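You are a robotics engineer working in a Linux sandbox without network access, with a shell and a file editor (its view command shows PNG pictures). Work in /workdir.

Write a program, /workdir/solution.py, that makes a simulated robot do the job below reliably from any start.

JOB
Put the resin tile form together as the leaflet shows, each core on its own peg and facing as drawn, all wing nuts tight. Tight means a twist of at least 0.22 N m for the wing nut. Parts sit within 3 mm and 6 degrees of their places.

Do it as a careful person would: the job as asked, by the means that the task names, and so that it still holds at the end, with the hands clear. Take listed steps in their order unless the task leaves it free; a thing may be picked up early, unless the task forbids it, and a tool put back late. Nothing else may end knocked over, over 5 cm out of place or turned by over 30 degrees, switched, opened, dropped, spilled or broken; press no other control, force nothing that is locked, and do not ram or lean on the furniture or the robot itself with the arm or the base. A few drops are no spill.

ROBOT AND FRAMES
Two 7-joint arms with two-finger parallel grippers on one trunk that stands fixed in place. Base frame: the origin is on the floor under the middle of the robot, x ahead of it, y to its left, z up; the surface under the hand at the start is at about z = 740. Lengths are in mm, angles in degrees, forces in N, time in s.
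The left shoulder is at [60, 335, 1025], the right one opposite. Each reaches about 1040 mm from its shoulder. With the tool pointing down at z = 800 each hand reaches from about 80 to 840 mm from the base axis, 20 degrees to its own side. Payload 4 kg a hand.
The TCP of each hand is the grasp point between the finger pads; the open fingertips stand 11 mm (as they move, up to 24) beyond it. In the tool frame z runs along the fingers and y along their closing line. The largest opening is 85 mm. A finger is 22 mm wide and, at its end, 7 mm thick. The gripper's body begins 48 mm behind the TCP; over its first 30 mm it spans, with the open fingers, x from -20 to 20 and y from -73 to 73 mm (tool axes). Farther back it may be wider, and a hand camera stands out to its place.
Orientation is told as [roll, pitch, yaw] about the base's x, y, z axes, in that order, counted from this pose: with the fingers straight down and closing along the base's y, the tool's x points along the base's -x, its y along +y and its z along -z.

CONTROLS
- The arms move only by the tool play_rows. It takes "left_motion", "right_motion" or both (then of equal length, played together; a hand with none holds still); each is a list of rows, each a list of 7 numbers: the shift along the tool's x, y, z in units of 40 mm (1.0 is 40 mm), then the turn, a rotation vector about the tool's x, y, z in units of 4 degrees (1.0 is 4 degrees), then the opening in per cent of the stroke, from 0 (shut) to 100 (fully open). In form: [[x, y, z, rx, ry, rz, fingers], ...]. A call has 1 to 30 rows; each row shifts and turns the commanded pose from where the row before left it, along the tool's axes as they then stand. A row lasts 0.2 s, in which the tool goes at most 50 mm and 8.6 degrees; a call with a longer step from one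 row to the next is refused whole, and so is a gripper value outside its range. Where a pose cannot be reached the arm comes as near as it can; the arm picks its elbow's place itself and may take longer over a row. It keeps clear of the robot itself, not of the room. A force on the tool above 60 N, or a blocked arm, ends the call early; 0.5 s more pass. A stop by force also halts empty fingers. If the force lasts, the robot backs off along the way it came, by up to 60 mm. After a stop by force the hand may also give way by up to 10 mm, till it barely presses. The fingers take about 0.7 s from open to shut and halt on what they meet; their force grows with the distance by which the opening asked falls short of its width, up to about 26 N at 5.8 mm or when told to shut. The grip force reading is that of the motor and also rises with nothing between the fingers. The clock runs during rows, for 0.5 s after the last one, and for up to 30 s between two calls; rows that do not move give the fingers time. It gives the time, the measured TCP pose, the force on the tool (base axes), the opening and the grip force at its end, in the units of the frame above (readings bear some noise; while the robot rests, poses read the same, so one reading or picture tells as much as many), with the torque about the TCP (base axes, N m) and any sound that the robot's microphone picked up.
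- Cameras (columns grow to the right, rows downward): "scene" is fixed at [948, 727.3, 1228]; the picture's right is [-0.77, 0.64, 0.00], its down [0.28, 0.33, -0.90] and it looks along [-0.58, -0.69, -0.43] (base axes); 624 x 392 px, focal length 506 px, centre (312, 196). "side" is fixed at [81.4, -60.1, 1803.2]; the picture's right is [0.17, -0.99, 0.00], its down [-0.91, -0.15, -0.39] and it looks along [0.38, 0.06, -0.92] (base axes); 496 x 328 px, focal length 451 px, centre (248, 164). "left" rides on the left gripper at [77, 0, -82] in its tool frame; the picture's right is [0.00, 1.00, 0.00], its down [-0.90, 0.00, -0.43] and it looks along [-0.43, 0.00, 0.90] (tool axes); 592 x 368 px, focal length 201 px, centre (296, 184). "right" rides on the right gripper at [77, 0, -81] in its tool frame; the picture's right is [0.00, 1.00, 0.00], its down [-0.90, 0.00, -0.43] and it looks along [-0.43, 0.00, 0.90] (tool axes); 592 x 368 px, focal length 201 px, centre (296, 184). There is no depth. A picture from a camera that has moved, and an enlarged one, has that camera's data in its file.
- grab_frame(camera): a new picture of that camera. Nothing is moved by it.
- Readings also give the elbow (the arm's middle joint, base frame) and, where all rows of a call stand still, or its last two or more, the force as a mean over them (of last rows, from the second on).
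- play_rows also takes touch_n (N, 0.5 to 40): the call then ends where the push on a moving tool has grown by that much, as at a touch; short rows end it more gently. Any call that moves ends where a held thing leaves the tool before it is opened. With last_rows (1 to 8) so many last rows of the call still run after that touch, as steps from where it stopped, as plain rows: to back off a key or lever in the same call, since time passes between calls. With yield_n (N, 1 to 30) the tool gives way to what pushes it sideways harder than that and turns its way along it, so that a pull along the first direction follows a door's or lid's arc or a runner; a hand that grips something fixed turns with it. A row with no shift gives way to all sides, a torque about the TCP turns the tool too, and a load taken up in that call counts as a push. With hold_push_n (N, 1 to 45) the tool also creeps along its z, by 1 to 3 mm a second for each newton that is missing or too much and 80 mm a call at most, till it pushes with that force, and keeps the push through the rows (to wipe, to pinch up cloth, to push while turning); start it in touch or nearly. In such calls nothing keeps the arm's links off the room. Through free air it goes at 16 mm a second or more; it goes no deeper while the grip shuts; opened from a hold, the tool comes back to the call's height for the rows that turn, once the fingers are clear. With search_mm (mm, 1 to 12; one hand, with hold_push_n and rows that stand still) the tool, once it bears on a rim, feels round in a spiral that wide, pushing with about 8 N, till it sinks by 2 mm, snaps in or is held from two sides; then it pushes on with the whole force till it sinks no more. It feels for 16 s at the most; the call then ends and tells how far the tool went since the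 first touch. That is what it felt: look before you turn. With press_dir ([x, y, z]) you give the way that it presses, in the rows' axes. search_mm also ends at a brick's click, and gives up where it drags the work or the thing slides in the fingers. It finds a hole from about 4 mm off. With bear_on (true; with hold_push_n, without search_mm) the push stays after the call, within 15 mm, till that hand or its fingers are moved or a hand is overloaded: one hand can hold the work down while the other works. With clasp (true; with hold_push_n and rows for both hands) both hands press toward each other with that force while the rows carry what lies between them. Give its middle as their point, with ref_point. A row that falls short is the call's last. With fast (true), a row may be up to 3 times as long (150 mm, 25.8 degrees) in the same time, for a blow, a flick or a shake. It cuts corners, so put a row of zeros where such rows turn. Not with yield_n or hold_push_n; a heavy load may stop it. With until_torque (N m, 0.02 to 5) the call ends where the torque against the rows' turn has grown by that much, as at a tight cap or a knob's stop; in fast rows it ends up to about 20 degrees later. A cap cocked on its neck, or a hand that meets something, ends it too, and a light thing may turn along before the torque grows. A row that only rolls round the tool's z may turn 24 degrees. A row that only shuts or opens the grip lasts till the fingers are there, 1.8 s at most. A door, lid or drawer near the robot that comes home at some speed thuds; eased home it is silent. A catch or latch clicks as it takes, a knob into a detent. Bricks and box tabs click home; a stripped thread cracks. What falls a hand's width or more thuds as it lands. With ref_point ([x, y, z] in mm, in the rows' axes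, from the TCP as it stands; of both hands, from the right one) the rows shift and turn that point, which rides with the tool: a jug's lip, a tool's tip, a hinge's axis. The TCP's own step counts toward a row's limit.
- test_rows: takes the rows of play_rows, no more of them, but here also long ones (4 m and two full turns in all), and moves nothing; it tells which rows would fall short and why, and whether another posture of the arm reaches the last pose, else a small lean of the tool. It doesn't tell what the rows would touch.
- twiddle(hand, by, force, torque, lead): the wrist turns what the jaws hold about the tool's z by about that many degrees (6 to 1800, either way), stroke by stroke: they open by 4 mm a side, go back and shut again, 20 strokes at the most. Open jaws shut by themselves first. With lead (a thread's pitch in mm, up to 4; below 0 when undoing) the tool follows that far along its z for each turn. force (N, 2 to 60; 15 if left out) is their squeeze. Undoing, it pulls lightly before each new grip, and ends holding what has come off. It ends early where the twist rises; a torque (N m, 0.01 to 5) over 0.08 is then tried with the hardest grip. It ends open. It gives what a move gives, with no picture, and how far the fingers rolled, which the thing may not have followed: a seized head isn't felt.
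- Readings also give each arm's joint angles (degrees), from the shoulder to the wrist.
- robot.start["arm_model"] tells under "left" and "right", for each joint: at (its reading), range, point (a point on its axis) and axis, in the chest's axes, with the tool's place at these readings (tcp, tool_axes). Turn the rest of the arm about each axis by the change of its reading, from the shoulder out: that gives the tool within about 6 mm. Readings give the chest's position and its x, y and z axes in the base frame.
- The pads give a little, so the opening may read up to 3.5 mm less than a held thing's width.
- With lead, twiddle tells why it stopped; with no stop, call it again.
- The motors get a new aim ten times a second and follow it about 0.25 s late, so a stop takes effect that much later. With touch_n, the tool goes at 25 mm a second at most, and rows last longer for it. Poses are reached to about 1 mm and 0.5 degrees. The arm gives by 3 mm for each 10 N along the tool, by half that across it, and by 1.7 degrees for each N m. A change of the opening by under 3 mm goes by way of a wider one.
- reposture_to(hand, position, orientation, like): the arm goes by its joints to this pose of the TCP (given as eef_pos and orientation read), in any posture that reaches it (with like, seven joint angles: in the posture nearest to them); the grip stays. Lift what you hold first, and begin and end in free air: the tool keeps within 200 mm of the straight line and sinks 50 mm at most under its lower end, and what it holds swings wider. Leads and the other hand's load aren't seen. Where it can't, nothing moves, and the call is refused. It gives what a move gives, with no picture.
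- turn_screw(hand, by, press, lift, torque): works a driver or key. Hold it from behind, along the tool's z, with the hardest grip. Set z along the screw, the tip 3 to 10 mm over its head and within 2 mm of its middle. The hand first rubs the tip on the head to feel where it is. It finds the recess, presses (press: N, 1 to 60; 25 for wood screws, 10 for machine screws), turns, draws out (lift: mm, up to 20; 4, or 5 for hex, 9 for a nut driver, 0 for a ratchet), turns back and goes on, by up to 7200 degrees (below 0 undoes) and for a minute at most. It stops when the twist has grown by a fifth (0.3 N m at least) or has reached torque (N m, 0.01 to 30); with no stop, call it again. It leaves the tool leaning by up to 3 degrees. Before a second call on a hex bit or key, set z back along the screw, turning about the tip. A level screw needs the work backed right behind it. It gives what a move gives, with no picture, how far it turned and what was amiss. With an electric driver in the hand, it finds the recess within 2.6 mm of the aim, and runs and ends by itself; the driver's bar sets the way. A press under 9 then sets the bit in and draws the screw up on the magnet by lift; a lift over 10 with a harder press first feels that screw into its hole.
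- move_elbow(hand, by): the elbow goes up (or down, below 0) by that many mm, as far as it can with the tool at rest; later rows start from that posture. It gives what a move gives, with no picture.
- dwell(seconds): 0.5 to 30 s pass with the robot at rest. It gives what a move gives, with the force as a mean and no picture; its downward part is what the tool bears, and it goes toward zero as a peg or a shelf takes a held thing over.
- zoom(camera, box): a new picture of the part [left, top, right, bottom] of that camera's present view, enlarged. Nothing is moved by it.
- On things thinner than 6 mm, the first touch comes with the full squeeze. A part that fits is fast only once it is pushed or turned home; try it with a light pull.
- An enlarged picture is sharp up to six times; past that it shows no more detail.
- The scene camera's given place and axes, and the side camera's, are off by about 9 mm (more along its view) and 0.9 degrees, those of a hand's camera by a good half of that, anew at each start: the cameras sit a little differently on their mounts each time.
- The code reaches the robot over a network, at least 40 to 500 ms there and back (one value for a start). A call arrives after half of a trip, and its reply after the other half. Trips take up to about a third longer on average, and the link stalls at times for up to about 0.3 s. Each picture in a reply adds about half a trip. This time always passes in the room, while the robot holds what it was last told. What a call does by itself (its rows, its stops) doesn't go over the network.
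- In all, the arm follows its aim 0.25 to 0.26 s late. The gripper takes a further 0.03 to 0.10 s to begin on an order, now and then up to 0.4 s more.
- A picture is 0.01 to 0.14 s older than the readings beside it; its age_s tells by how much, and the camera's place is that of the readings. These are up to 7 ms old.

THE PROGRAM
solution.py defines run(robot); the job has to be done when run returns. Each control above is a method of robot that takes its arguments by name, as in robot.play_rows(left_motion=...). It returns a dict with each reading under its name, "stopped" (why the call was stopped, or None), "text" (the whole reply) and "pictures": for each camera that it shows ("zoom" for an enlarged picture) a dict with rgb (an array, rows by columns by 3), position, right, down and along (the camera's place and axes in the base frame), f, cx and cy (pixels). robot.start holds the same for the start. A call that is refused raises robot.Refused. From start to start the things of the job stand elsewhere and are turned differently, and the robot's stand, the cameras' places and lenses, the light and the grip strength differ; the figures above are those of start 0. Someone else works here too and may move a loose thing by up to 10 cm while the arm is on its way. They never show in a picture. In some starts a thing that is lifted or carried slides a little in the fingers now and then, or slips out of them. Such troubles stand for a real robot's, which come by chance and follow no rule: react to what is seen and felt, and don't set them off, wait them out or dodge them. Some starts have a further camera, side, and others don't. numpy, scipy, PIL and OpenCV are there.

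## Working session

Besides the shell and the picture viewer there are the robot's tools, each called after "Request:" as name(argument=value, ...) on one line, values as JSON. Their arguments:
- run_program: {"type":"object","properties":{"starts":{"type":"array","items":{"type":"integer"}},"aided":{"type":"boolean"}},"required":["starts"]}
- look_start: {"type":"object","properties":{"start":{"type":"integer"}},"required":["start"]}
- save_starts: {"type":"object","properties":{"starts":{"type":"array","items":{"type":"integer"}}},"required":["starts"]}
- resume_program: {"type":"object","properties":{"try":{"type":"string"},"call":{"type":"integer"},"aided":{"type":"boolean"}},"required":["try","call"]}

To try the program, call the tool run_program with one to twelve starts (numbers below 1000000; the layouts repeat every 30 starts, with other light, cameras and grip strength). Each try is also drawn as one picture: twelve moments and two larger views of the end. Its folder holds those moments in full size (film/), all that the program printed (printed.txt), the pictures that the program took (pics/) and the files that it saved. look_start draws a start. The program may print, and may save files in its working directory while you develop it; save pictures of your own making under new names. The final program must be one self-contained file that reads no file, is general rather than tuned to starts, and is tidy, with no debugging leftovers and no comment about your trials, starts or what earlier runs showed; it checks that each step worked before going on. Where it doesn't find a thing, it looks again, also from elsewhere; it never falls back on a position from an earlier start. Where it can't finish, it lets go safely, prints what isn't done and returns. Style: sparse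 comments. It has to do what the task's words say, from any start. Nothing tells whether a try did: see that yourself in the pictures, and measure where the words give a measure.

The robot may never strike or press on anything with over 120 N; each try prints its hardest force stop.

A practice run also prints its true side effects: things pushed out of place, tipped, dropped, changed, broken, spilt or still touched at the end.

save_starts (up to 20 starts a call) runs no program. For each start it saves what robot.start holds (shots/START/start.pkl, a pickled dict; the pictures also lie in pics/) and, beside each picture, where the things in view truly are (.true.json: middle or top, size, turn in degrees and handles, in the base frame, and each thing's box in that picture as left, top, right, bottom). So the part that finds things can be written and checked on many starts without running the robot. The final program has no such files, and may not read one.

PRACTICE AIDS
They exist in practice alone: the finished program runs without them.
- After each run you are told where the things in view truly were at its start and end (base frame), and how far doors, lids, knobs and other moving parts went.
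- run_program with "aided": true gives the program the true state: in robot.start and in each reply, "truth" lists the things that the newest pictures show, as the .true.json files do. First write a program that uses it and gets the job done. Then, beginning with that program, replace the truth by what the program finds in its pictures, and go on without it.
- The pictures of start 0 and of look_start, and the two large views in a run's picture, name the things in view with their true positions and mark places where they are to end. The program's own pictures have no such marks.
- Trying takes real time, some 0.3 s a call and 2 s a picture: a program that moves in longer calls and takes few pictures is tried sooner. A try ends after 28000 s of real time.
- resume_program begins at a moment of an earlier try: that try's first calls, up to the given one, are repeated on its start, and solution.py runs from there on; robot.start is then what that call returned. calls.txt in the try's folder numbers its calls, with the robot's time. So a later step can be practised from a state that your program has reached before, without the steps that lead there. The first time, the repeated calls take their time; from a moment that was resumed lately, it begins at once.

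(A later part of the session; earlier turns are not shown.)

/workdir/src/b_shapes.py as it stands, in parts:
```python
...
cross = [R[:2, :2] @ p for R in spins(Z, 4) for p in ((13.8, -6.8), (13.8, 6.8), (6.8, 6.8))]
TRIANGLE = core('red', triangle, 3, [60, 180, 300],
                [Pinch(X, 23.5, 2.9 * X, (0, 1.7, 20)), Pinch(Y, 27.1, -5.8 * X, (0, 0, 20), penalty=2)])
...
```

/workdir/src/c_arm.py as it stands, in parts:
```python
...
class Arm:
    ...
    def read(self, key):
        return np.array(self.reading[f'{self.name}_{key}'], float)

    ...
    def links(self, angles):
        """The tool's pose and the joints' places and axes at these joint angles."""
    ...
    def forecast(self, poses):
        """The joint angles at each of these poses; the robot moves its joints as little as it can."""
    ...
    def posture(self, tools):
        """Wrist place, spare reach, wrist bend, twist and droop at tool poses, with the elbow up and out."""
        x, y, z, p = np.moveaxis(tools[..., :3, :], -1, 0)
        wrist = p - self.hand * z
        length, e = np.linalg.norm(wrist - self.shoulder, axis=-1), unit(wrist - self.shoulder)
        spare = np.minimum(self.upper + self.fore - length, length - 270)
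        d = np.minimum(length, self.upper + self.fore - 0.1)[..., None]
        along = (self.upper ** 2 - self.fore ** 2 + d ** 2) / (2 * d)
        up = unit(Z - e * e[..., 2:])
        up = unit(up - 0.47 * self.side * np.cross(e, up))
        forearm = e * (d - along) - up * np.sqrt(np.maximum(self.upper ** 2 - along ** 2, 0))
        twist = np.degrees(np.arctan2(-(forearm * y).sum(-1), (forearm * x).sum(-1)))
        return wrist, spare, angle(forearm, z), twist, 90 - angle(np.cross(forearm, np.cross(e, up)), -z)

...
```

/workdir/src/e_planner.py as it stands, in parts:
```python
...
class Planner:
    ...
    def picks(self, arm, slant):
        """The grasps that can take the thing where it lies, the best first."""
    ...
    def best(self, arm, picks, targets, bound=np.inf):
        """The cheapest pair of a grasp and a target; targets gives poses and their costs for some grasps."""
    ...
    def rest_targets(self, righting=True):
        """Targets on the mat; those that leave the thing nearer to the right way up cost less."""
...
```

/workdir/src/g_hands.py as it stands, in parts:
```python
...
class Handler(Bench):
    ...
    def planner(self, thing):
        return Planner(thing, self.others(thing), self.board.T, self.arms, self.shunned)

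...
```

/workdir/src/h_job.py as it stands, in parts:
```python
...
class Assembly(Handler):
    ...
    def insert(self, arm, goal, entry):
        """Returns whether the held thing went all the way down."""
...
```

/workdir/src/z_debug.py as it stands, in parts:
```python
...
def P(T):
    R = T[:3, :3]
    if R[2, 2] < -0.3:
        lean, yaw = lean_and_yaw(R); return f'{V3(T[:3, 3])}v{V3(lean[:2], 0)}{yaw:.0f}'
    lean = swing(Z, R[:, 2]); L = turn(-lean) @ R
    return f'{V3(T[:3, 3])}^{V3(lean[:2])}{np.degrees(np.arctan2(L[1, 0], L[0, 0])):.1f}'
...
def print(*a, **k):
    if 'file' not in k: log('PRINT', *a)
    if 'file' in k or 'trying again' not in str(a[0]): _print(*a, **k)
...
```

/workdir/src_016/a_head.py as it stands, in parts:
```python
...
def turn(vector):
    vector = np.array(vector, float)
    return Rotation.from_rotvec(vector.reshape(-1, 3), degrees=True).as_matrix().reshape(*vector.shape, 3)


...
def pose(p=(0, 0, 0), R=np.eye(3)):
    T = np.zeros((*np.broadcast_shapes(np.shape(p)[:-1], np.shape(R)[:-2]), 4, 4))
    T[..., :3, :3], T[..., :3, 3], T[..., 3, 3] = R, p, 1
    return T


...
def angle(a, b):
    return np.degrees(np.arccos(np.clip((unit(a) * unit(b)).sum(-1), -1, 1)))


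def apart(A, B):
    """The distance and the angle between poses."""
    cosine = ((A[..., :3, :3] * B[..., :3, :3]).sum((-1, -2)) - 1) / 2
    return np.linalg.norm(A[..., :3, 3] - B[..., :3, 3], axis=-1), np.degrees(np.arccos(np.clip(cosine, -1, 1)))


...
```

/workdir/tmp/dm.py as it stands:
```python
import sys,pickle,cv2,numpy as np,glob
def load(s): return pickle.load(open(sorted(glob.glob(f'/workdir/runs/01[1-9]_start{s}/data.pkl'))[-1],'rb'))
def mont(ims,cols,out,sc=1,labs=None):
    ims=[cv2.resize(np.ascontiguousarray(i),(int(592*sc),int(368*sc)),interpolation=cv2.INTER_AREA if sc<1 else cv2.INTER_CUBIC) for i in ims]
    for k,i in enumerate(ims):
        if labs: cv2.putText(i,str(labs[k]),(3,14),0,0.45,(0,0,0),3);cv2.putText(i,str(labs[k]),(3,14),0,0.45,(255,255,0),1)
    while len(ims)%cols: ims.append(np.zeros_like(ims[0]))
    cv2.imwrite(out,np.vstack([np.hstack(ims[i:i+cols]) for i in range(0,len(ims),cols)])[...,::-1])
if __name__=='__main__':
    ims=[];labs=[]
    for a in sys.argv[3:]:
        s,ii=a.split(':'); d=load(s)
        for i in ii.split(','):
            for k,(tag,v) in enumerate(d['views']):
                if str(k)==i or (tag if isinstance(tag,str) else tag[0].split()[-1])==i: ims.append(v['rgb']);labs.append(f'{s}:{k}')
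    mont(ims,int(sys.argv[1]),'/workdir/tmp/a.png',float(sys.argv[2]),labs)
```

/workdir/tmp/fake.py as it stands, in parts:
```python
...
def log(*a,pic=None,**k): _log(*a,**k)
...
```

```bash
cd /workdir; cat src/z_debug.py; cat tmp/fake.py; cat build.py; cat tmp/lg.sh
```

```text
# ---- debug
import os, pickle, time, sys
LEVEL_V = 2
CLOCK = {'t': 0.0, 'n': 0, 'truth': [], 'pics': 0, 't0': time.time(), 'calls': 0}
np.set_printoptions(precision=2, suppress=True, linewidth=250)
LOGF = open('log.txt', 'w')
NAMES = {'floor liner': LINER, 'grooved wall': WALL, 'clamp bar': BAR, 'divider': DIVIDER, 'wing nut': NUT, 'red triangle core': TRIANGLE, 'green round core': ROUND, 'yellow diamond core': DIAMOND, 'blue cross core': CROSS}
def fmt(a):
    if isinstance(a, (float, np.floating)): return f'{a:.2f}'
    if isinstance(a, (tuple, list)): return '(' + ' '.join(fmt(x) for x in a) + ')'
    if isinstance(a, np.ndarray): return '[' + ' '.join(fmt(x) for x in a) + ']' if a.ndim else fmt(float(a))
    return str(a)
def V3(v, d=1): return '[' + ' '.join(f'{x:.{d}f}' for x in v) + ']'
def P(T):
    R = T[:3, :3]
    if R[2, 2] < -0.3:
        lean, yaw = lean_and_yaw(R); return f'{V3(T[:3, 3])}v{V3(lean[:2], 0)}{yaw:.0f}'
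    lean = swing(Z, R[:, 2]); L = turn(-lean) @ R
    return f'{V3(T[:3, 3])}^{V3(lean[:2])}{np.degrees(np.arctan2(L[1, 0], L[0, 0])):.1f}'
def D(tool, A, B):
    R = tool[:3, :3]; return V3(R.T @ (B[:3, 3] - A[:3, 3])) + V3(R.T @ turn_vector(B[:3, :3] @ A[:3, :3].T))
def F(arm): return 'F' + V3(arm.read('ft_force')) + 'T' + V3(arm.read('wrist_torque'), 2)
def truth(thing, tool=None):
    ts = [t for t in CLOCK['truth'] if NAMES.get(t['name']) is thing.shape]
    if not ts: return ''
    t = min(ts, key=lambda t: np.linalg.norm(t['centre'] - thing.centre)); d = t['centre'] - thing.centre
    return f"true{V3(d if tool is None else tool[:3, :3].T @ d)}y{t['yaw']:.0f}t{t['tilt']}"
def overlay(view, things, others):
    im = view.rgb.copy()
    for k, t in enumerate(things):
        for v, e in in_sight(t.shape, t.T, [view], others):
            m = view.match(e, t.T[None]); uv = view.project(apply(t.T, e[:, 0]))
            for p, w, c in zip(uv, m.weight[0], m.credit(0.5)[0]):
                if w > 0: cv2.circle(im, tuple(int(x) for x in np.rint(p)), 1, ((0, 255, 255) if c > 0.5 else (255, 0, 255)) if k == 0 else (255, 255, 0), -1 if k == 0 else 1)
    return im
def pack(v): return dict(jpg=cv2.imencode('.png', v.rgb)[1], f=v.f, middle=v.middle, tool=v.tool, arm=v.arm.name, mount=v.arm.mount, error=v.arm.mount_error, w=v.fingers.shape.bounds[1, 1])
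def log(*a, v=1, pic=None, **k):
    if v > 5: return
    tag = ''
    if pic and pic[0]:
        CLOCK['n'] += 1; tag = f" #{CLOCK['n']}"
        ims = [overlay(view, pic[1], pic[2] if len(pic) > 2 else ()) for view in pic[0][:4]]
        cv2.imwrite(f"d{CLOCK['n']:03d}.jpg", np.hstack(ims)[..., ::-1], [1, 88])
        if KEEP: pickle.dump(dict(what=a[0], views=[pack(x) for x in pic[0]], things=[(t.shape.name, t.T) for t in pic[1]], others=[(t.shape.name, t.T) for t in (pic[2] if len(pic) > 2 else ())], truth=CLOCK['truth']), open(f"d{CLOCK['n']:03d}.pkl", 'wb'))
    print(f"{CLOCK['t']:.0f} {'  ' * (v - 1)}" + ' '.join(fmt(x) for x in a) + tag, file=LOGF, flush=True)
def keep(name, views, bench):
    CLOCK['n'] += 1
    pickle.dump(dict(views=[pack(x) for x in views], others=[(t.shape.name, t.T) for t in bench.things], truth=CLOCK['start']), open(f"{name}{CLOCK['n']:03d}.pkl", 'wb'))
_print = print
def print(*a, **k):
    if 'file' not in k: log('PRINT', *a)
    if 'file' in k or 'trying again' not in str(a[0]): _print(*a, **k)
class Spy:
    def __init__(s, robot):
        s.r, s.start, s.Refused = robot, robot.start, robot.Refused; CLOCK['start'] = robot.start.get('truth', [])
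    def __getattr__(s, name):
        def call(**k):
            t0 = time.time(); r = getattr(s.r, name)(**k); CLOCK['calls'] += 1; CLOCK[name] = CLOCK.get(name, 0) + time.time() - t0
            if 't' in r: CLOCK['t'] = r['t']
            if CLOCK['t'] > 4300 or time.time() - CLOCK['t0'] > 8000: raise RuntimeError('time cap')
            if r.get('truth'): CLOCK['truth'] = r['truth']
            if r.get('stopped'): log('stop', f"call {CLOCK['calls']}", r['stopped'][:170], v=2)
            for key in r:
                if 'sound' in key or 'heard' in key or 'microphone' in key: log('SOUND', r[key])
            return r
        return call
KEEP = True
_run = run
def run(robot):
    import traceback
    try: MAIN(Spy(robot))
    except Exception:
        log(traceback.format_exc()); _print(traceback.format_exc()[-900:])
    log('END real', time.time() - CLOCK['t0'], 'calls', CLOCK['calls'], 'cpu', time.process_time(), 'rss', __import__('resource').getrusage(0).ru_maxrss // 1024, {k: round(CLOCK.get(k, 0)) for k in ('play_rows', 'test_rows', 'zoom')})
MAIN = _run
import sys,os,pickle,types,time
os.chdir('/tmp'); sys.path.insert(0,'/workdir/tmp')
from dm import load
import glob
src=''.join(open(f).read() for f in sorted(glob.glob('/workdir/src/[a-z]_*.py')))
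open('/workdir/tmp/_all2.py','w').write(src)
exec(compile(src,'/workdir/tmp/_all2.py','exec'))
BYN={s.name:s for s in PARTS}
class Fake:
    class Refused(Exception): pass
    def __init__(s,start):
        s.start=start; s.r={k:v for k,v in start.items() if k.startswith(('left_','right_'))}; s.t=0; s.expect=0
    def bind(s,arms): s.arms={a.name:a for a in arms}; s.T={a.name:a.tool for a in arms}
    def play_rows(s,**k):
        n='left' if 'left_motion' in k else 'right'; rows=np.array(k[n+'_motion']); a=s.arms[n]; assert 1<=len(rows)<=30
        for r in rows:
            sh,tu=np.linalg.norm(r[:3])*40,np.linalg.norm(r[3:6])*4; m=3 if k.get('fast') else 1
            assert sh<=50*m and (tu<=8.6*m or (tu<=24 and abs(r[3])+abs(r[4])<1e-3)) and 0<=r[6]<=100,(r,k.keys())
            s.T[n]=s.T[n]@pose(40*r[:3],turn(4*r[3:6]))
        T=s.T[n]; s.t+=len(rows)*.2+.8; CLOCK['t']=s.t
        s.r[n+'_eef_pos']=T[:3,3]; s.r[n+'_orientation']=Rotation.from_matrix(T[:3,:3]@DOWN).as_euler('xyz',degrees=True)
        s.r[n+'_grip_width']=max(rows[-1][6]*.85,s.expect); s.r[n+'_elbow']=np.zeros(3); s.r[n+'_joint angles']=[0]*6+[a.side*a.posture(T)[3]]
        return dict(s.r,stopped=None,text='')
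    def test_rows(s,**k):
        n='left' if 'left_motion' in k else 'right'; T=s.T[n]; a=s.arms[n]
        for r in np.array(k[n+'_motion']):
            T=T@pose(40*r[:3],turn(4*r[3:6])); w,spare,bend,tw=a.posture(T)
            if spare<0 or bend>118 or abs(tw)>172: return dict(text=f'short {spare:.0f} {bend:.0f} {tw:.0f}')
        return dict(text='every row is in reach')
def picture(self,points):
    self.robot.t+=1; return types.SimpleNamespace(tool=self.tool,fingers=None,arm=self)
Arm.picture=picture
def fit(shape,T,*a,**k): return Thing(shape,T,0.9,100)
def rate(shape,poses,*a): return np.full((2,len(poses)),.9)
def in_sight(*a): return []
def search(*a,**k): return []
def align(p,*a): return p
Bench.on_studs=lambda *a:[]
def settled(self,found,*a):
    T=nearest_rest(found.shape,found.T)[0]; drops=self.floors(found.centre)+.3-apply(T,found.shape.corners)[:,2].min(); d=drops[np.abs(drops).argmin()]
    return Thing(found.shape,shifted(T,d*Z),.9,100) if abs(d)<3 and apart(T,found.T)[1]<7 else found
Bench.settled=settled
Arm.feel=lambda self,goal,way,far,near,force,f=Arm.feel: f(self,goal,way,far,np.maximum(near,0),force)
def release(self,arm,f=Handler.release):
    t=arm.held; f(self,arm)
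Handler.release=release
_log=log
def log(*a,pic=None,**k): _log(*a,**k)
def keep(*a): pass
th=Handler.take_hold
def take_hold(self,arm,thing,plan): arm.robot.expect=plan.width; th(self,arm,thing,plan)
Handler.take_hold=take_hold
Assembly.tighten=lambda *a:True
Bench.plausible=lambda *a:True
def drag(self,thing,d=Handler.drag):
    plan,shift=self.planner(thing).slide(); d(self,thing); thing.T=shifted(thing.T,shift)
Handler.drag=drag
res=pickle.load(open('/workdir/tmp/res.pkl','rb')); cal=pickle.load(open('/workdir/tmp/cal.pkl','rb'))
LF={0:(285.6,-25,-84.4),1:(296.6,-38,-89),2:(304,-15,-86.7),4:(307,7,-79.3),8:(259,-66,-87.4),10:(294.6,31,-85.7),11:(292.7,-36,-91.7),12:(287.8,8,-99.5),14:(285,62,-94.6),15:(305,42,-83.8),17:(303,52,-96.8),19:(313,-18,-81.6),29:(294,33,-89.9)}
for s in map(int,sys.argv[1:]):
    LOGF=open(f'/workdir/tmp/fake{s}.txt','w'); t0=time.time()
    d=load(s); r=Fake(d['start']); A=Assembly(r); r.bind(A.arms)
    B=pose([[t for t in d['truth'] if t['name']=='floor liner'][0]['centre'][0]+20,np.round(cal[s][0][1,3]/50)*50,770])
    A.plate=Thing(PLATE,B); A.board=Thing(BOARD,B); A.table.T=B; A.safe_height=845
    A.things+=[A.plate,A.board,Thing(LEAFLET,B@pose([*LF[s][:2],106],turn(LF[s][2]*Z)@LEAFLET.rests[0]))]
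    for (k,c),(n,T) in res.items():
        if k==s and n!='divider':
            t=Thing(BYN[n],T); A.things.append(t); t.T=A.settled(Thing(t.shape,T,.9),[],[]).T
    A.things+=[Thing(DIVIDER,B@pose([75,-205-42*k,-2])) for k in range(5)]
    A.things+=[Thing(NUT,B@pose([-110,-250-60*k,-6])) for k in range(2)]
    A.calibrate=lambda:0
    for a in A.arms: a.limit=a.side*B[1,3]+650
    for t in A.things: t.score=.9
    print('start',s,'scan',len(A.scan(0)))
    try:
        for step in A.steps({c:pose([0,y,28],turn(270*Z*(c is TRIANGLE))) for c,y in zip(CORES,PEGS)}): A.install(*step)
    except Trouble as e: print('FAILED',e)
    A.clear(); A.report(); print('sim',round(r.t),'real',round(time.time()-t0))
"""build.py final | debug [extra.py]"""
import sys, re, glob
src = ''.join(open(f).read().rstrip('\n') + '\n\n' for f in sorted(glob.glob('/workdir/src/[a-h]_*.py'))).rstrip('\n') + '\n'
if sys.argv[1] == 'final':
    src = ''.join(l for l in src.splitlines(True) if not l.rstrip().endswith('#dbg'))
else:
    src += open('/workdir/src/z_debug.py').read() + ''.join(open(f).read() for f in sys.argv[2:])
compile(src, 'solution.py', 'exec')
open('/workdir/solution.py', 'w').write(src)
print(len(src.splitlines()), 'lines')
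#!/bin/bash
# usage: lg.sh run_dir from to [width] [maxlines]
awk -v a=$2 -v b=$3 '$1>=a && $1<=b' runs/$1/log.txt | grep -vE "elbow|resync| travel|candidate|settle|  unreach| slow |stroke [0-9]|force on the tool changed|torque grew|bearings|  locate " | cut -c1-${4:-170} | head -${5:-70}
```

```bash
cd /workdir; python - <<'E'
s=open('tmp/fake.py').read()
s=s.replace("""            s.T[n]=s.T[n]@pose(40*r[:3],turn(4*r[3:6]))
        T=s.T[n]; s.t""","""            s.T[n]=s.T[n]@pose(40*r[:3],turn(4*r[3:6])); ps.append(s.T[n])
        q=list(a.forecast(ps))[-1]; miss=apart(a.links(q)[0],s.T[n])
        if miss[0]>8 or miss[1]>2: log('FAKE short',n,miss,q)
        T=s.T[n]; s.t""")
s=s.replace("a=s.arms[n]; assert 1<=len(rows)<=30","a=s.arms[n]; ps=[]; assert 1<=len(rows)<=30")
s=s.replace("s.r[n+'_elbow']=np.zeros(3); s.r[n+'_joint angles']=[0]*6+[a.side*a.posture(T)[3]]","s.r[n+'_elbow']=a.links(q)[1][3]; s.r[n+'_joint angles']=q")
s=s.replace("""    def test_rows(s,**k):""","""    def move_elbow(s,hand,by):
        a=s.arms[hand]; q=np.array(s.r[hand+'_joint angles'],float); s.t+=2
        for _ in range(200):
            tool,places,axes=a.links(q); J=np.vstack([np.cross(axes,tool[:3,3]-places).T/1000,axes.T]); nv=np.linalg.svd(J)[2][-1]
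            c=[q+nv*k for k in (1,-1)]; c=[x for x in c if (x==np.clip(x,*a.ranges)).all() and a.links(x)[1][3,2]>places[3,2]+0.05]
            if not c: break
            q=c[0]; a.reading=dict(s.r,**{hand+'_joint angles':q}); q=list(a.forecast([s.T[hand]]))[-1]
        s.r[hand+'_elbow']=a.links(q)[1][3]; s.r[hand+'_joint angles']=q
        return dict(s.r,stopped=None,text='')
    def test_rows(s,**k):""")
s=s.replace("""        for r in np.array(k[n+'_motion']):
            T=T@pose(40*r[:3],turn(4*r[3:6])); w,spare,bend,tw=a.posture(T)
            if spare<0 or bend>118 or abs(tw)>172: return dict(text=f'short {spare:.0f} {bend:.0f} {tw:.0f}')
""","""        ps=[]
        for r in np.array(k[n+'_motion']):
            T=T@pose(40*r[:3],turn(4*r[3:6])); ps.append(T)
        for T,q in zip(ps,a.forecast(ps)):
            m=apart(a.links(q)[0],T)
            if m[0]>8 or m[1]>2: return dict(text=f'short {m} {q.round()}')
""")
open('tmp/fake.py','w').write(s)
E
(time python tmp/fake.py 2 19) 2>&1 | tail -20
```

```text
start 2 scan 0
FAILED a liner could not be put in its place
Not done: 1 x liner, 2 x wall, 1 x red core, 1 x green core, 1 x yellow core, 1 x blue core, 2 x clamp bar, 5 x divider, 4 x wing nut.
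sim 90 real 65
start 19 scan 0
FAILED a liner could not be put in its place
Not done: 1 x liner, 2 x wall, 1 x red core, 1 x green core, 1 x yellow core, 1 x blue core, 2 x clamp bar, 5 x divider, 4 x wing nut.
sim 90 real 66

real	2m12.528s
user	2m6.087s
sys	0m4.492s
```

```bash
cd /workdir; head -30 tmp/fake2.txt | cut -c1-200; python - <<'E'
import sys; sys.path.insert(0,'tmp')
from dm import load
d=load(2); m=d['start']['arm_model']
import numpy as np; np.set_printoptions(precision=2,suppress=True,linewidth=200)
for k,v in m['right'].items(): print(k,np.array(v))
print(d['start']['right_joint angles'], d['start']['right_elbow'], d['start']['chest position'], d['start']['right_eef_pos'])
E
```

```text
0 no view [422.00 570.00 755.00] 0
0 no view [602.00 570.00 755.00] 0
0 no view [602.00 440.00 755.00] 0
0 no view [422.00 440.00 755.00] 0
0 no view [422.00 310.00 755.00] 0
0 no view [602.00 310.00 755.00] 0
0 no view [602.00 180.00 755.00] 0
0 no view [422.00 180.00 755.00] 0
0 no view [422.00 50.00 755.00] 0
0 no view [602.00 50.00 755.00] 0
0 no view [602.00 -80.00 755.00] 0
0 no view [422.00 -80.00 755.00] 0
0 no view [422.00 -210.00 755.00] 0
0 no view [602.00 -210.00 755.00] 0
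0 no view [602.00 -340.00 755.00] 0
0 no view [422.00 -340.00 755.00] 0
0 no view [422.00 -470.00 755.00] 0
0 no view [602.00 -470.00 755.00] 0
0 PRINT start 2 scan 0
0 ===== liner [0.00 0.00 4.00] 0
0 no view [491.11 364.16 766.00] 0
0   travel left [380.0 480.0 1030.0]v[0 -0]90 12 0 True 0
3     elbow [107.00 362.00 1442.00] [-28.00 8.00 -4.00 101.00 1.00 71.00 115.00] [202.00 75.00 92.00 -66.00] off 0.00
3   travel right [467.9 219.8 908.4]v[23 -38]-105 16 0 True 0
7     elbow [137.00 -69.00 1346.00] [75.00 40.00 19.00 96.00 59.00 12.00 -44.00] [230.00 43.00 59.00 2.00] off 0.00
7   locate liner 14 (0.90/100)
7 located liner [491.1 364.2 766.0]^[-0.0 0.0]179.9 0.90 moved (0.00 0.00) 
7 PRINT liner: it can be neither gripped nor slid; trying again
7 ===== liner [0.00 0.00 4.00] 1
7 no view [491.11 364.16 766.00] 0
at [-22.53  32.37 -58.44  87.76  28.08  75.7  141.07]
range [[-175.  175.]
 [-126.  126.]
 [-175.  175.]
 [   2.  145.]
 [-175.  175.]
 [-117.  117.]
 [-175.  175.]]
point [[  60.  -330.  -128.4]
 [  57.9 -335.     0. ]
 [ 159.5 -384.   177.7]
 [ 260.6 -422.3  358.3]
 [ 414.7 -290.5  309.7]
 [ 494.4 -225.8  283.6]
 [ 494.3 -225.7  116.1]]
axis [[ 0.    0.    1.  ]
 [ 0.38  0.92  0.  ]
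 [-0.49  0.21 -0.84]
 [-0.46  0.76  0.46]
 [-0.75 -0.61  0.25]
 [-0.63  0.78  0.  ]
 [ 0.    0.    1.  ]]
slides [False False False False False False False]
tcp [ 494.3 -225.7  -25.9]
tool_axes [[-1. -0.  0.]
 [-0.  1.  0.]
 [ 0.  0. -1.]]
[-22.5, 32.4, -58.4, 87.8, 28.1, 75.7, 141.1] [261.7, -422.3, 1382.2] [-0.2, 0.0, 1024.8] [494.3, -225.5, 999.1]
```

```bash
cd /workdir; sed -i 's/90 - angle(np.cross(forearm, np.cross(e, up)), -z)/90 - angle(np.cross(forearm, np.cross(e, up)), z)/' src/c_arm.py; (time python tmp/fake.py 2 > tmp/f1.out 2>&1 & python tmp/fake.py 19 > tmp/f2.out 2>&1; wait) 2>&1 | tail -4; cat tmp/f1.out tmp/f2.out; for s in 2 19; do grep -cE " travel" tmp/fake$s.txt; grep -E "FAKE|raised|False|no view|PRINT|unreach" tmp/fake$s.txt | cut -c1-190 | head -30; done; cat tmp/ik.py | head -40
```

```text
real	1m47.663s
user	1m43.196s
sys	0m1.437s
start 2 scan 18
The form is put together and the wing nuts are tight.
sim 1012 real 106
start 19 scan 18
FAILED a red core could not be put in its place
Not done: 1 x red core, 1 x green core, 1 x yellow core, 1 x blue core, 2 x clamp bar, 4 x wing nut.
sim 1200 real 168
139
19   unreachable [403.2 311.0 1057.5]v[0 -0]0 [215.00 79.00 154.00 69.00] short (np.float64(14.559593094922054), np.float64(1.8671244520282764)) [-48.  18. -69.  97.  19.  77. 156.]
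19   unreachable [403.2 311.0 1057.5]v[0 -0]0 [215.00 79.00 154.00 69.00] short (np.float64(14.559593094922054), np.float64(1.8671244520282764)) [-48.  18. -69.  97.  19.  77. 156.]
19   unreachable [403.2 311.0 1057.5]v[0 -0]0 [215.00 79.00 154.00 69.00] short (np.float64(14.559593094922054), np.float64(1.8671244520282764)) [-48.  18. -69.  97.  19.  77. 156.]
57   raised elbow right 35.68 2.04 (0.00 0.00) (0.00 0.00) None 
82 PRINT start 2 scan 18
126 lowered False at [0.0 0.0 0.0]^[-0.0 -0.0]-0.0 F[0.4 0.5 -0.2]T[0.00 -0.02 -0.03]
134   raised elbow left 35.49 0.73 (0.00 0.00) (0.00 0.00) None 
173   raised elbow left 41.28 2.20 (0.00 0.00) (0.00 0.00) None 
188 lowered False at [-0.0 0.0 -0.0]^[-0.0 -0.0]0.0 F[0.4 0.5 -0.2]T[0.00 -0.02 -0.03]
234 lowered False at [-0.0 0.0 0.0]^[0.0 0.0]0.0 F[0.4 0.5 -0.2]T[0.00 -0.02 -0.03]
242   raised elbow left 39.15 0.55 (0.00 0.00) (0.00 0.00) None 
281   raised elbow right 36.50 3.07 (0.00 0.00) (0.00 0.00) None 
293 lowered False at [0.0 0.0 0.0]^[0.0 0.0]-0.0 F[-0.5 -0.8 -0.6]T[0.00 0.00 0.00]
334 lowered False at [-0.0 0.0 0.0]^[0.0 0.0]-0.0 F[-0.5 -0.8 -0.6]T[0.00 0.00 0.00]
375 lowered False at [0.0 0.0 0.0]^[-0.0 -0.0]-0.0 F[-0.5 -0.8 -0.6]T[0.00 0.00 0.00]
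416 lowered False at [0.0 -0.0 0.0]^[-0.0 0.0]-0.0 F[-0.5 -0.8 -0.6]T[0.00 0.00 0.00]
455 lowered False at [0.0 0.0 0.0]^[0.0 0.0]-0.0 F[-0.5 -0.8 -0.6]T[0.00 0.00 0.00]
505 lowered False at [-0.0 0.0 0.0]^[-0.0 -0.0]-0.0 F[0.4 0.5 -0.2]T[0.00 -0.02 -0.03]
541 lowered False at [0.0 0.0 0.0]^[-0.0 0.0]0.0 F[0.4 0.5 -0.2]T[0.00 -0.02 -0.03]
593 lowered False at [0.0 -0.0 0.0]^[-0.0 -0.0]0.0 F[-0.5 -0.8 -0.6]T[0.00 0.00 0.00]
637 lowered False at [-0.0 0.0 0.0]^[-0.0 -0.0]0.0 F[-0.5 -0.8 -0.6]T[0.00 0.00 0.00]
676   raised elbow left 37.68 1.79 (0.00 0.00) (0.00 0.00) None 
693 lowered False at [0.0 0.0 0.0]^[0.0 -0.0]-0.0 F[0.4 0.5 -0.2]T[0.00 -0.02 -0.03]
729   raised elbow left 48.15 0.47 (0.00 0.00) (0.00 0.00) None 
740 lowered False at [0.0 0.0 0.0]^[0.0 -0.0]-0.0 F[0.4 0.5 -0.2]T[0.00 -0.02 -0.03]
787 lowered False at [0.0 0.0 0.0]^[0.0 -0.0]0.0 F[0.4 0.5 -0.2]T[0.00 -0.02 -0.03]
829 lowered False at [-0.0 0.0 -0.0]^[-0.0 -0.0]0.0 F[0.4 0.5 -0.2]T[0.00 -0.02 -0.03]
874 lowered False at [-0.0 -0.0 0.0]^[-0.0 -0.0]-0.0 F[-0.5 -0.8 -0.6]T[0.00 0.00 0.00]
916 lowered False at [0.0 0.0 0.0]^[-0.0 -0.0]0.0 F[0.4 0.5 -0.2]T[0.00 -0.02 -0.03]
961 lowered False at [0.0 0.0 0.0]^[0.0 0.0]-0.0 F[-0.5 -0.8 -0.6]T[0.00 0.00 0.00]
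187
27   raised elbow left 36.03 0.92 (0.00 0.00) (0.00 0.00) None 
80 PRINT start 19 scan 18
128 lowered False at [-0.0 0.0 0.0]^[-0.0 -0.0]-0.0 F[0.4 0.2 -0.2]T[0.00 0.00 0.02]
184 lowered False at [0.0 0.0 0.0]^[0.0 0.0]-0.0 F[0.4 0.2 -0.2]T[0.00 0.00 0.02]
233 lowered False at [-0.0 0.0 -0.0]^[-0.0 -0.0]-0.0 F[0.4 0.2 -0.2]T[0.00 0.00 0.02]
290 lowered False at [-0.0 0.0 0.0]^[-0.0 -0.0]-0.0 F[0.4 0.2 -0.2]T[0.00 0.00 0.02]
335 lowered False at [0.0 0.0 0.0]^[-0.0 0.0]-0.0 F[-0.5 -0.5 0.2]T[-0.01 0.01 0.02]
376 lowered False at [0.0 0.0 0.0]^[0.0 0.0]0.0 F[-0.5 -0.5 0.2]T[-0.01 0.01 0.02]
417 lowered False at [0.0 0.0 0.0]^[0.0 0.0]-0.0 F[-0.5 -0.5 0.2]T[-0.01 0.01 0.02]
456 lowered False at [0.0 0.0 0.0]^[0.0 0.0]0.0 F[-0.5 -0.5 0.2]T[-0.01 0.01 0.02]
506 lowered False at [-0.0 0.0 -0.0]^[-0.0 0.0]0.0 F[-0.5 -0.5 0.2]T[-0.01 0.01 0.02]
529   raised elbow right 38.68 0.64 (0.00 0.00) (0.00 0.00) None 
542 lowered False at [-0.0 0.0 0.0]^[-0.0 -0.0]-0.0 F[-0.5 -0.5 0.2]T[-0.01 0.01 0.02]
578 lowered False at [-0.0 0.0 0.0]^[-0.0 0.0]-0.0 F[-0.5 -0.5 0.2]T[-0.01 0.01 0.02]
613 lowered False at [-0.0 0.0 0.0]^[0.0 0.0]0.0 F[-0.5 -0.5 0.2]T[-0.01 0.01 0.02]
650 lowered False at [0.0 0.0 0.0]^[-0.0 0.0]0.0 F[-0.5 -0.5 0.2]T[-0.01 0.01 0.02]
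688 lowered False at [-0.0 0.0 0.0]^[-0.0 0.0]-0.0 F[-0.5 -0.5 0.2]T[-0.01 0.01 0.02]
723 lowered False at [-0.0 0.0 0.0]^[-0.0 0.0]0.0 F[-0.5 -0.5 0.2]T[-0.01 0.01 0.02]
761 lowered False at [-0.0 0.0 0.0]^[-0.0 0.0]-0.0 F[-0.5 -0.5 0.2]T[-0.01 0.01 0.02]
798 lowered False at [-0.0 0.0 0.0]^[-0.0 0.0]-0.0 F[-0.5 -0.5 0.2]T[-0.01 0.01 0.02]
834 lowered False at [-0.0 0.0 0.0]^[-0.0 0.0]-0.0 F[-0.5 -0.5 0.2]T[-0.01 0.01 0.02]
869 lowered False at [-0.0 0.0 0.0]^[-0.0 0.0]0.0 F[-0.5 -0.5 0.2]T[-0.01 0.01 0.02]
906 lowered False at [0.0 0.0 0.0]^[-0.0 0.0]0.0 F[-0.5 -0.5 0.2]T[-0.01 0.01 0.02]
944 lowered False at [0.0 0.0 0.0]^[-0.0 0.0]0.0 F[-0.5 -0.5 0.2]T[-0.01 0.01 0.02]
979 lowered False at [0.0 0.0 0.0]^[-0.0 0.0]0.0 F[-0.5 -0.5 0.2]T[-0.01 0.01 0.02]
1015 lowered False at [-0.0 0.0 0.0]^[0.0 -0.0]-0.0 F[-0.5 -0.5 0.2]T[-0.01 0.01 0.02]
1051 lowered False at [0.0 0.0 0.0]^[-0.0 0.0]0.0 F[-0.5 -0.5 0.2]T[-0.01 0.01 0.02]
1086 lowered False at [-0.0 0.0 0.0]^[-0.0 -0.0]-0.0 F[-0.5 -0.5 0.2]T[-0.01 0.01 0.02]
1122 lowered False at [-0.0 0.0 0.0]^[-0.0 0.0]-0.0 F[-0.5 -0.5 0.2]T[-0.01 0.01 0.02]
1157 lowered False at [-0.0 0.0 0.0]^[-0.0 -0.0]-0.0 F[-0.5 -0.5 0.2]T[-0.01 0.01 0.02]
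import pickle,sys,numpy as np
sys.path.insert(0,'/workdir/tmp')
exec(open('/workdir/src/a_head.py').read())
S={}
def model(run,arm):
    if run not in S: S[run]=pickle.load(open(f'/workdir/shots/{int(run)%30}/start.pkl','rb'))
    s=S[run]; m=s['arm_model'][arm]
    return np.array(m['at']),np.array(m['point'])+s['chest position'],unit(np.array(m['axis'])),pose(np.array(m['tcp'])+s['chest position'],np.array(m['tool_axes']).T),np.array(m['range'])
def fk(M,q):
    at,pt,ax,T0,_=M; T=np.eye(4); P=[];A=[]
    Rs=turn(ax*(q-at)[:,None])
    for k in range(7):
        P.append(apply(T,pt[k])); A.append(T[:3,:3]@ax[k]); T=T@pose(pt[k]-Rs[k]@pt[k],Rs[k])
    return T@T0,np.array(P),np.array(A)
def follow(M,q,poses,w=np.ones(7),k0=0.0):
    E=[]
    for G in poses:
        for it in range(3):
            T,P,A=fk(M,q); J=np.vstack([np.cross(A,T[:3,3]-P).T/1000,A.T])
            e=np.append((G[:3,3]-T[:3,3])/1000,np.radians(turn_vector(G[:3,:3]@T[:3,:3].T)))
            Jw=J*w; dq=w*(Jw.T@np.linalg.solve(Jw@Jw.T+1e-4*np.eye(6),e))
            q=np.clip(q+np.degrees(dq),M[4][:,0],M[4][:,1])
        E.append(P[3])
    return q,np.array(E)
def route(A,B,dyaw):
    (l0,y0),(l1,y1)=lean_and_yaw(A[:3,:3]),lean_and_yaw(B[:3,:3])
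    a,b=A[:3,3].copy(),B[:3,3].copy(); ar,br=a.copy(),b.copy(); ar[2]=max(a[2],880); br[2]=max(b[2],880)
    out=[pose(a+(ar-a)*s,A[:3,:3]) for s in (0.5,1)]
    out+=[pose(ar+(br-ar)*s,tool_turn(l0+s*(l1-l0),y0+s*dyaw)) for s in np.linspace(0,1,20)[1:]]
    return out+[pose(br+(b-br)*s,B[:3,:3]) for s in (0.5,1)]
if __name__=='__main__':
    R=pickle.load(open('/workdir/tmp/travels.pkl','rb')); rng=np.random.default_rng(0)
    R=[r for r in R if r['prev'] and r['t']-r['prev']['t']<14]
    errs=[];base=[]
    for r in [R[k] for k in rng.choice(len(R),150)]:
        M=model(r['run'],r['arm']); q0=r['prev']['q']; A=fk(M,q0)[0]; B=fk(M,r['q'])[0]
        d=wrap(lean_and_yaw(B[:3,:3])[1]-lean_and_yaw(A[:3,:3])[1])
        best=min((follow(M,q0,route(A,B,dd)) for dd in (d,d-360*np.sign(d)) if abs(dd)<290),key=lambda x:abs(x[0][6]-r['q'][6]))
        errs.append(np.linalg.norm(best[1][-1]-r['e'])); base.append(np.linalg.norm(r['prev']['e']-r['e']))
    print(np.percentile(errs,[25,50,75,90,97]).round(),np.percentile(base,[25,50,75,90,97]).round())
```

```bash
cd /workdir; awk '$1>=456 && $1<=620' tmp/fake19.txt | grep -v elbow | cut -c1-190 | head -50
```

```text
456 lowered False at [0.0 0.0 0.0]^[0.0 0.0]0.0 F[-0.5 -0.5 0.2]T[-0.01 0.01 0.02]
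458 confirm 0.90 [0.0 0.0 0.0]^[0.0 0.0]0.0 
458   travel right [423.4 2.7 940.9]v[14 -14]-165 8 0 True 0
462   travel right [467.9 179.5 959.9]v[0 -0]-165 9 0 True 0
465 form [0.0 0.0 0.0]^[0.0 0.0]0.0 0.90
465 ===== red core [0.00 75.00 28.00] 0
465   travel right [491.4 -235.9 886.5]v[0 -0]90 14 0 True 0
470   travel right [786.7 -229.5 894.4]v[1 -20]105 11 0 True 0
474   locate red core 14 (0.90/100)
474 located red core [690.0 -310.1 749.1]^[-2.4 90.0]61.6 0.90 moved (0.00 0.00) 
474 plan right 18.89 None grasp [-12.8 22.1 0.0]^[77.9 45.0]30.0 40.00 tool [690.0 -310.1 774.7]v[0 0]-88
474   travel right [690.0 -310.1 814.7]v[0 0]-88 20 0 True 0
480 last look 0.90 (0.00 0.00) 
483   bearings [-0.0 0.0 0.0]^[-0.0 0.0]0.0
487 gripped 40.00 40.00 [-0.0 0.0 0.0]^[0.0 -0.0]0.0 F[-0.5 -0.5 0.2]T[-0.01 0.01 0.02]
488   travel right [392.0 100.0 854.0]v[-0 0]180 35 0 True 0
497 in hand 40.00 0.90 [0.0 0.0 0.0][0.0 0.0 0.0] | slid 0.90 [0.0 0.0 0.0][0.0 0.0 0.0]  
497 put down [-120.0 0.0 -5.7]^[90.0 -0.0]-30.0 [392.0 100.0 789.9]v[-0 0]180 17.02
497   travel right [392.0 100.0 817.9]v[-0 0]180 7 0 True 0
502   bearings [-0.0 -0.0 0.0]^[-0.0 -0.0]-0.0
506 lowered False at [-0.0 0.0 -0.0]^[-0.0 0.0]0.0 F[-0.5 -0.5 0.2]T[-0.01 0.01 0.02]
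509 ===== red core [0.00 75.00 28.00] 1
509   travel right [316.4 146.8 880.0]v[-12 9]-150 9 0 True 0
511   travel right [317.4 -98.5 901.0]v[0 -0]-180 10 0 True 0
515   locate red core 14 (0.90/100)
515 located red core [392.0 100.0 764.1]^[90.0 -0.0]-30.0 0.90 moved (0.30 0.00) 
515 plan right 18.26 None grasp [-8.8 15.2 0.0]^[77.9 45.0]-150.0 40.00 tool [392.0 100.0 781.6]v[-0 0]-0
515   travel right [392.0 100.0 821.6]v[-0 0]-0 18 0 True 0
520 last look 0.90 (0.00 0.00) 
523   bearings [0.0 -0.0 -0.0]^[-0.0 -0.0]0.0
527 gripped 40.00 40.00 [0.0 0.0 0.0]^[-0.0 0.0]-0.0 F[-0.5 -0.5 0.2]T[-0.01 0.01 0.02]
529   travel right [392.0 100.0 846.0]v[-0 0]-0 7 0 True 0
533 in hand 40.00 0.90 [0.0 0.0 0.0][0.0 0.0 0.0] | slid 0.90 [0.0 0.0 0.0][0.0 0.0 0.0]  
533 put down [-120.0 0.0 -5.7]^[90.0 -0.0]-30.0 [392.0 100.0 781.8]v[-0 0]-0 17.02
533   travel right [392.0 100.0 809.8]v[-0 0]-0 7 0 True 0
538   bearings [0.0 0.0 0.0]^[-0.0 0.0]-0.0
542 lowered False at [-0.0 0.0 0.0]^[-0.0 -0.0]-0.0 F[-0.5 -0.5 0.2]T[-0.01 0.01 0.02]
545 ===== red core [0.00 75.00 28.00] 2
545   travel right [471.6 173.4 871.5]v[0 -0]0 8 0 True 0
547   travel right [471.6 -98.1 901.0]v[0 -0]0 11 0 True 0
551   locate red core 14 (0.90/100)
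551 located red core [392.0 100.0 764.1]^[90.0 -0.0]-30.0 0.90 moved (0.30 0.00) 
551 plan right 18.26 None grasp [-8.8 15.2 0.0]^[77.9 45.0]-150.0 40.00 tool [392.0 100.0 781.6]v[-0 0]-0
551   travel right [392.0 100.0 821.6]v[-0 0]-0 10 0 True 0
555 last look 0.90 (0.00 0.00) 
558   bearings [-0.0 0.0 0.0]^[0.0 -0.0]-0.0
562 gripped 40.00 40.00 [0.0 0.0 0.0]^[0.0 -0.0]-0.0 F[-0.5 -0.5 0.2]T[-0.01 0.01 0.02]
564   travel right [392.0 100.0 846.0]v[0 -0]-0 7 0 True 0
566 in hand 40.00 0.90 [0.0 0.0 0.0][0.0 0.0 0.0] | slid 0.90 [0.0 0.0 0.0][0.0 0.0 0.0]  
566   travel right [392.0 100.0 846.0]v[-0 0]-0 6 0 True 0
```

```bash
cd /workdir; cat > tmp/dbg1.py <<'E'
import sys
s=open('/workdir/tmp/fake.py').read().split("for s in map(int,sys.argv[1:]):")
exec(s[0]); body=s[1].split("    A.calibrate=lambda:0")[0]
import textwrap
s=19; exec(textwrap.dedent(body).replace("open(f'/workdir/tmp/fake{s}.txt','w')","sys.stdout"))
for a in A.arms: a.limit=a.side*B[1,3]+650
t=[t for t in A.things if t.shape is TRIANGLE][0]
for k in range(2):
    pl=A.planner(t); print(P(t.T))
    for arm in A.arms:
        pk=pl.picks(arm,np.eye(4))
        for w in np.unique(pk[1]):
            m=pk[1]==w; sub=[c[m] for c in pk]; p=pl.best(arm,sub,pl.rest_targets())
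            tl=angle(sub[0][:,:3,2],-Z)
            print(arm.name,w,m.sum(),sub[2].min().round(2),'min tilt upright',tl.min().round(), (sub[2][tl<62].min() if (tl<62).any() else None),'plan',p.cost, p.arm and P(t.T@p.grasp), p.arm and P(p.target@p.grasp))
    T=pose([392,100,764.1],turn(-30*Z)); T[:3,:3]=turn([90,0,0])@turn(-30*Z); t.T=T
E
python tmp/dbg1.py 2>&1 | grep -v "^0 PRINT" | cut -c1-220
```

```text
[690.0 -310.1 749.1]^[-2.4 90.0]61.6
right 27.1 36 9.1 min tilt upright 80.0 None plan 27.042739735172482 [690.0 -310.1 764.7]v[0 0]-178 [392.0 100.0 779.9]v[-0 -0]180
right 40.0 1885 1.86 min tilt upright 90.0 None plan 18.821456141309465 [690.0 -310.1 774.7]v[0 0]-88 [392.0 100.0 789.9]v[-0 -0]-90
[392.0 100.0 764.1]^[90.0 0.0]-30.0
left 27.1 27 9.2 min tilt upright 60.0 13.173387414845648 plan 19.14868842041633 [392.0 86.3 782.0]v[30 0]90 [406.6 108.4 790.8]v[-28 48]30
left 40.0 1510 1.3 min tilt upright 90.0 None plan 18.314858707917892 [392.0 100.0 781.6]v[-0 0]-0 [392.0 100.0 781.8]v[-0 -0]90
right 27.1 27 9.12 min tilt upright 70.0 None plan 27.063011963483838 [392.0 100.0 779.6]v[0 0]-90 [392.0 100.0 779.9]v[-0 -0]-0
right 40.0 1794 1.23 min tilt upright 90.0 None plan 18.193425677241105 [392.0 100.0 781.6]v[-0 0]180 [392.0 100.0 781.8]v[-0 -0]-90
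```

```bash
cd /workdir; ls runs | tr '\n' ' '; echo; for r in runs/01[0-9]_start*; do n=$(grep -c "===== red core" $r/log.txt 2>/dev/null); echo -n "$(basename $r):$n "; done; echo; a=$(grep -m1 "===== red core" runs/016_start19/log.txt | cut -d' ' -f1); tmp/lg.sh 016_start19 $a $((a+330)) 200 50; awk '$1>=566 && $1<=580' tmp/fake19.txt | grep -v elbow | cut -c1-190
```

```text
003_start0 004_start0 005_start0 006_start0 007_start0 008_start0 009_start0 010_start30 010_start60 011_start29 012_start0 012_start1 012_start10 012_start11 012_start12 012_start14 012_start15 012_start17 012_start19 012_start2 012_start4 012_start8 013_start0 013_start1 013_start14 013_start17 013_start3 013_start4 014_start10 014_start11 014_start12 014_start15 014_start19 014_start2 014_start22 014_start28 014_start29 014_start4 014_start5 014_start8 015_start22 015_start5 016_start10 016_start11 016_start13 016_start15 016_start19 016_start21 016_start27 016_start28 016_start5 016_start6 016_start7 016_start9 
010_start30: 010_start60: 011_start29: 012_start0: 012_start1: 012_start10: 012_start11: 012_start12: 012_start14: 012_start15: 012_start17: 012_start19: 012_start2: 012_start4: 012_start8: 013_start0:1 013_start1:1 013_start14:0 013_start17:2 013_start3:0 013_start4:1 014_start10:0 014_start11:0 014_start12:0 014_start15:0 014_start19:0 014_start2:0 014_start22:0 014_start28:0 014_start29:0 014_start4:0 014_start5:0 014_start8:0 015_start22:0 015_start5:0 016_start10:2 016_start11:0 016_start13:1 016_start15:2 016_start19:3 016_start21:3 016_start27:4 016_start28:2 016_start5:2 016_start6:2 016_start7:1 016_start9:1 
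894 form [-0.4 -0.5 0.0]^[-0.0 0.0]-0.5 0.58 #66
894 ===== red core [0.00 75.00 28.00] 0
904 located red core [690.3 -311.0 749.2]^[-1.8 90.0]61.1 0.56 moved (0.89 179.42) true[-0.3 1.0 2.8]y-179t90 #67
912 located red core [690.2 -311.1 749.2]^[-1.8 90.0]61.1 0.51 moved (0.15 0.01) true[-0.2 1.1 2.8]y-179t90 #68
912 plan right 18.48 None grasp [-12.8 22.1 0.0]^[77.9 45.0]-150.0 40.00 tool [690.2 -311.1 774.7]v[-0 0]91
926 last look 0.53 (0.15 0.09) true[-0.2 1.0 2.8]y-179t90 #69
933 gripped 39.70 40.00 [0.2 0.3 -1.0]^[-0.0 0.2]0.0 F[-0.6 -0.5 0.6]T[0.01 0.01 -0.02]
944 in hand 39.70 0.77 [0.3 -0.4 0.5][-0.0 -0.8 -0.0] | slid 0.91 [-1.4 -1.0 3.1][-0.1 0.4 -0.0] true[-1.1 1.0 -0.2]y134t90 #70
944 put down [-140.0 -20.0 -5.7]^[77.9 -45.0]-60.0 [371.2 81.2 793.9]v[-0 -0]-30 16.62
952 lowered False at [0.0 -0.3 0.0]^[-0.1 0.2]-0.2 F[0.8 -1.4 0.7]T[-0.01 -0.01 0.00]
955 ===== red core [0.00 75.00 28.00] 1
961 located red core [372.6 79.9 764.2]^[75.0 -49.7]-63.5 0.48 moved (0.70 3.64) true[0.4 0.1 2.8]y-118t90 #71
961 plan left 16.56 None grasp [-8.9 15.5 13.7]v[-52 -30]120 27.10 tool [365.0 68.5 782.0]v[25 -17]56
974 last look 0.96 (0.95 3.38) true[-0.3 0.7 2.8]y-118t90 #72
992 touched at True [0.4 1.3 1.1]^[0.1 -0.0]-0.4 F[-0.3 0.2 0.5]T[0.00 0.02 0.02]
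995 gripped 27.20 27.10 [0.3 1.1 0.5]^[0.0 -0.0]-0.5 F[0.8 0.8 0.4]T[0.00 0.01 0.00]
1002 in hand 27.20 0.71 [-0.3 -0.7 0.2][-0.1 1.3 -0.1] | slid 0.90 [-0.1 -1.2 -0.9][0.1 0.1 0.2] true[-2.0 -1.0 -3.2]y60t8 #73
1002 put down [-140.0 -20.0 6.3]^[6.9 -4.0]-60.0 [378.4 92.4 791.9]v[-45 26]60 6.38
1040 lowered True at [-0.4 0.7 0.5]^[-0.1 0.2]-0.0 F[0.7 1.0 1.6]T[-0.04 -0.03 -0.02]
1042 ===== red core [0.00 75.00 28.00] 2
1048 located red core [372.9 82.1 775.1]^[0.0 -0.0]-60.0 0.68 moved (2.20 0.08) true[1.1 2.9 -0.1]y60t0 #74
1048 plan left 1.81 2 grasp [2.9 0.0 34.1]v[-0 -0]90 23.50 tool [374.4 79.6 809.2]v[0 -0]30
1053 last look 0.94 (0.20 0.10) true[1.1 3.1 -0.1]y60t0 #75
1059 gripped 23.40 23.50 [1.1 0.7 -0.2]^[-0.2 0.2]-0.2 F[0.0 0.6 -0.1]T[-0.02 0.00 0.01]
1068 in hand 23.40 0.82 [0.2 -1.0 -0.3][-0.0 0.5 -0.0] | slid 0.90 [-0.5 -1.2 0.6][-0.1 1.3 -0.0] true[-1.5 -0.4 -0.5]y-90t0 #76
1068 goal 1 0.00 [515.4 171.6 832.9]v[1 0]119
1078 lowered True at [-0.3 -0.9 10.5]^[0.2 -0.0]0.2 F[0.1 -0.6 0.3]T[-0.03 -0.01 -0.01]
1084 in hand 23.40 0.89 [0.0 -0.1 -0.0][0.0 0.0 0.0] | slid 0.90 [0.6 -0.1 -0.7][-0.0 -0.9 0.0] true[-1.0 1.7 -1.2]y-90t1 #77
1084 goal 1 0.00 [512.6 175.7 832.8]v[-1 1]-121
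1091 lowered True at [1.5 -0.1 8.9]^[0.1 -0.4]0.1 F[-0.1 0.7 0.7]T[0.04 0.01 0.01]
1100 in hand 23.40 0.91 [0.1 0.1 -0.2][0.0 -0.3 0.0] | slid 0.93 [0.7 0.1 -1.0][0.1 -1.1 -0.0] true[-1.3 2.8 -1.1]y30t1 #78
1100 goal 0 0.27 [510.8 171.2 832.7]v[-0 -1]-1
1107 lowered True at [0.9 0.3 10.9]^[-0.0 -0.1]-0.0 F[0.0 0.1 1.2]T[-0.02 0.03 0.01]
1113 in hand 23.40 0.95 [0.1 -0.1 -0.2][-0.0 0.0 0.0] | slid 0.96 [0.2 -0.1 -0.4][-0.0 -0.1 0.1] true[-2.7 1.0 -1.0]y149t1 #79
1113 goal 1 0.00 [515.1 171.9 832.5]v[1 0]119
1119 lowered True at [-0.7 -0.7 10.8]^[0.3 0.2]-0.2 F[-0.2 0.2 0.4]T[0.00 -0.01 0.00]
1136 searched [0.9 1.3 7.1]^[0.4 0.0]-1.0 F[-0.7 0.4 8.2]T[0.04 0.06 0.01] None
1143 in hand 23.40 0.89 [-0.7 0.0 -1.5][0.1 0.4 0.0] | slid 0.90 [0.3 -0.0 -3.0][-0.0 -1.0 0.0] true[-1.3 0.9 -2.9]y-91t1 #80
1143 goal 1 0.05 [512.9 176.2 831.0]v[-1 1]-121
1149 lowered True at [1.3 0.5 8.3]^[0.1 0.4]-0.3 F[-1.4 0.1 -0.2]T[0.00 0.02 -0.03]
1152   stop call 675 stopped in row 3 (left hand): it sank and bears again, or is held from two sides; the commanded pose is now the measured one
1152 searched [1.8 0.5 -1.0]^[-0.4 -0.0]-0.2 F[-0.4 0.4 0.4]T[0.00 0.02 0.00] stopped in row 3 (left hand): it sank and bears again, or is held from two sides; the commanded pose is now the measured o
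1154 confirm 0.93 [0.4 0.7 0.0]^[-0.0 -0.0]-0.3 true[-0.1 -1.4 -0.0]y-91t0 #81
1154 ===== green core [0.00 25.00 28.00] 0
1161 located green core [312.4 110.1 760.1]^[-0.0 -0.0]110.8 0.65 moved (1.03 6.36) true[0.6 0.9 -0.1]y-26t0 #82
1161 plan right 1.40 4 grasp [-0.0 -0.0 27.9]v[0 -0]-150 26 tool [312.4 110.1 788.0]v[-0 -0]-39
1175 last look 0.94 (0.28 5.48) true[0.7 1.1 -0.1]y-26t0 #83
1181 gripped 25.80 26 [0.7 -0.3 -1.1]^[0.0 0.2]-0.1 F[0.2 -0.5 0.1]T[0.03 0.00 -0.03]
1187 in hand 25.80 0.82 [0.8 -0.9 -0.3][0.1 -0.0 -0.0] | slid 0.85 [1.1 -1.0 -0.7][0.1 -0.3 0.0] true[1.0 -0.5 -0.5]y-83t0 #84
1187 goal 4 0.00 [513.1 122.7 826.7]v[0 -0]-91
566 in hand 40.00 0.90 [0.0 0.0 0.0][0.0 0.0 0.0] | slid 0.90 [0.0 0.0 0.0][0.0 0.0 0.0]  
566   travel right [392.0 100.0 846.0]v[-0 0]-0 6 0 True 0
569 in hand 40.00 0.90 [0.0 0.0 0.0][0.0 0.0 0.0] | slid 0.90 [0.0 0.0 0.0][0.0 0.0 0.0]  
569 put down [-120.0 0.0 -5.7]^[90.0 -0.0]-30.0 [392.0 100.0 781.8]v[-0 0]-0 17.02
569   travel right [392.0 100.0 809.8]v[-0 0]-0 7 0 True 0
574   bearings [0.0 0.0 0.0]^[0.0 -0.0]0.0
578 lowered False at [-0.0 0.0 0.0]^[-0.0 0.0]-0.0 F[-0.5 -0.5 0.2]T[-0.01 0.01 0.02]
580 ===== red core [0.00 75.00 28.00] 3
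580   travel right [471.6 173.4 871.5]v[0 -0]0 8 0 True 0
```

```bash
cd /workdir; python - <<'E'
import sys; sys.path.insert(0,'tmp')
from dm import load
import numpy as np
for s in range(30):
    d=load(s); print(s,[(t['name'].replace(' core','').split()[0][:4] ,t['tilt']) for t in d['truth'] if t['tilt'] not in (0,'0',None,'upright') and (not isinstance(t['tilt'],(int,float)) or t['tilt']>8)])
E
```

```text
0 [('clam', 25), ('wing', 121)]
1 []
2 [('clam', 17), ('wing', 121)]Traceback (most recent call last):
  File "<stdin>", line 5, in <module>
  File "/workdir/tmp/dm.py", line 2, in load
    def load(s): return pickle.load(open(sorted(glob.glob(f'/workdir/runs/01[1-9]_start{s}/data.pkl'))[-1],'rb'))
                                         ~~~~~~~~~~~~~~~~~~~~~~~~~~~~~~~~~~~~~~~~~~~~~~~~~~~~~~~~~~~~~^^^^
IndexError: list index out of range
```

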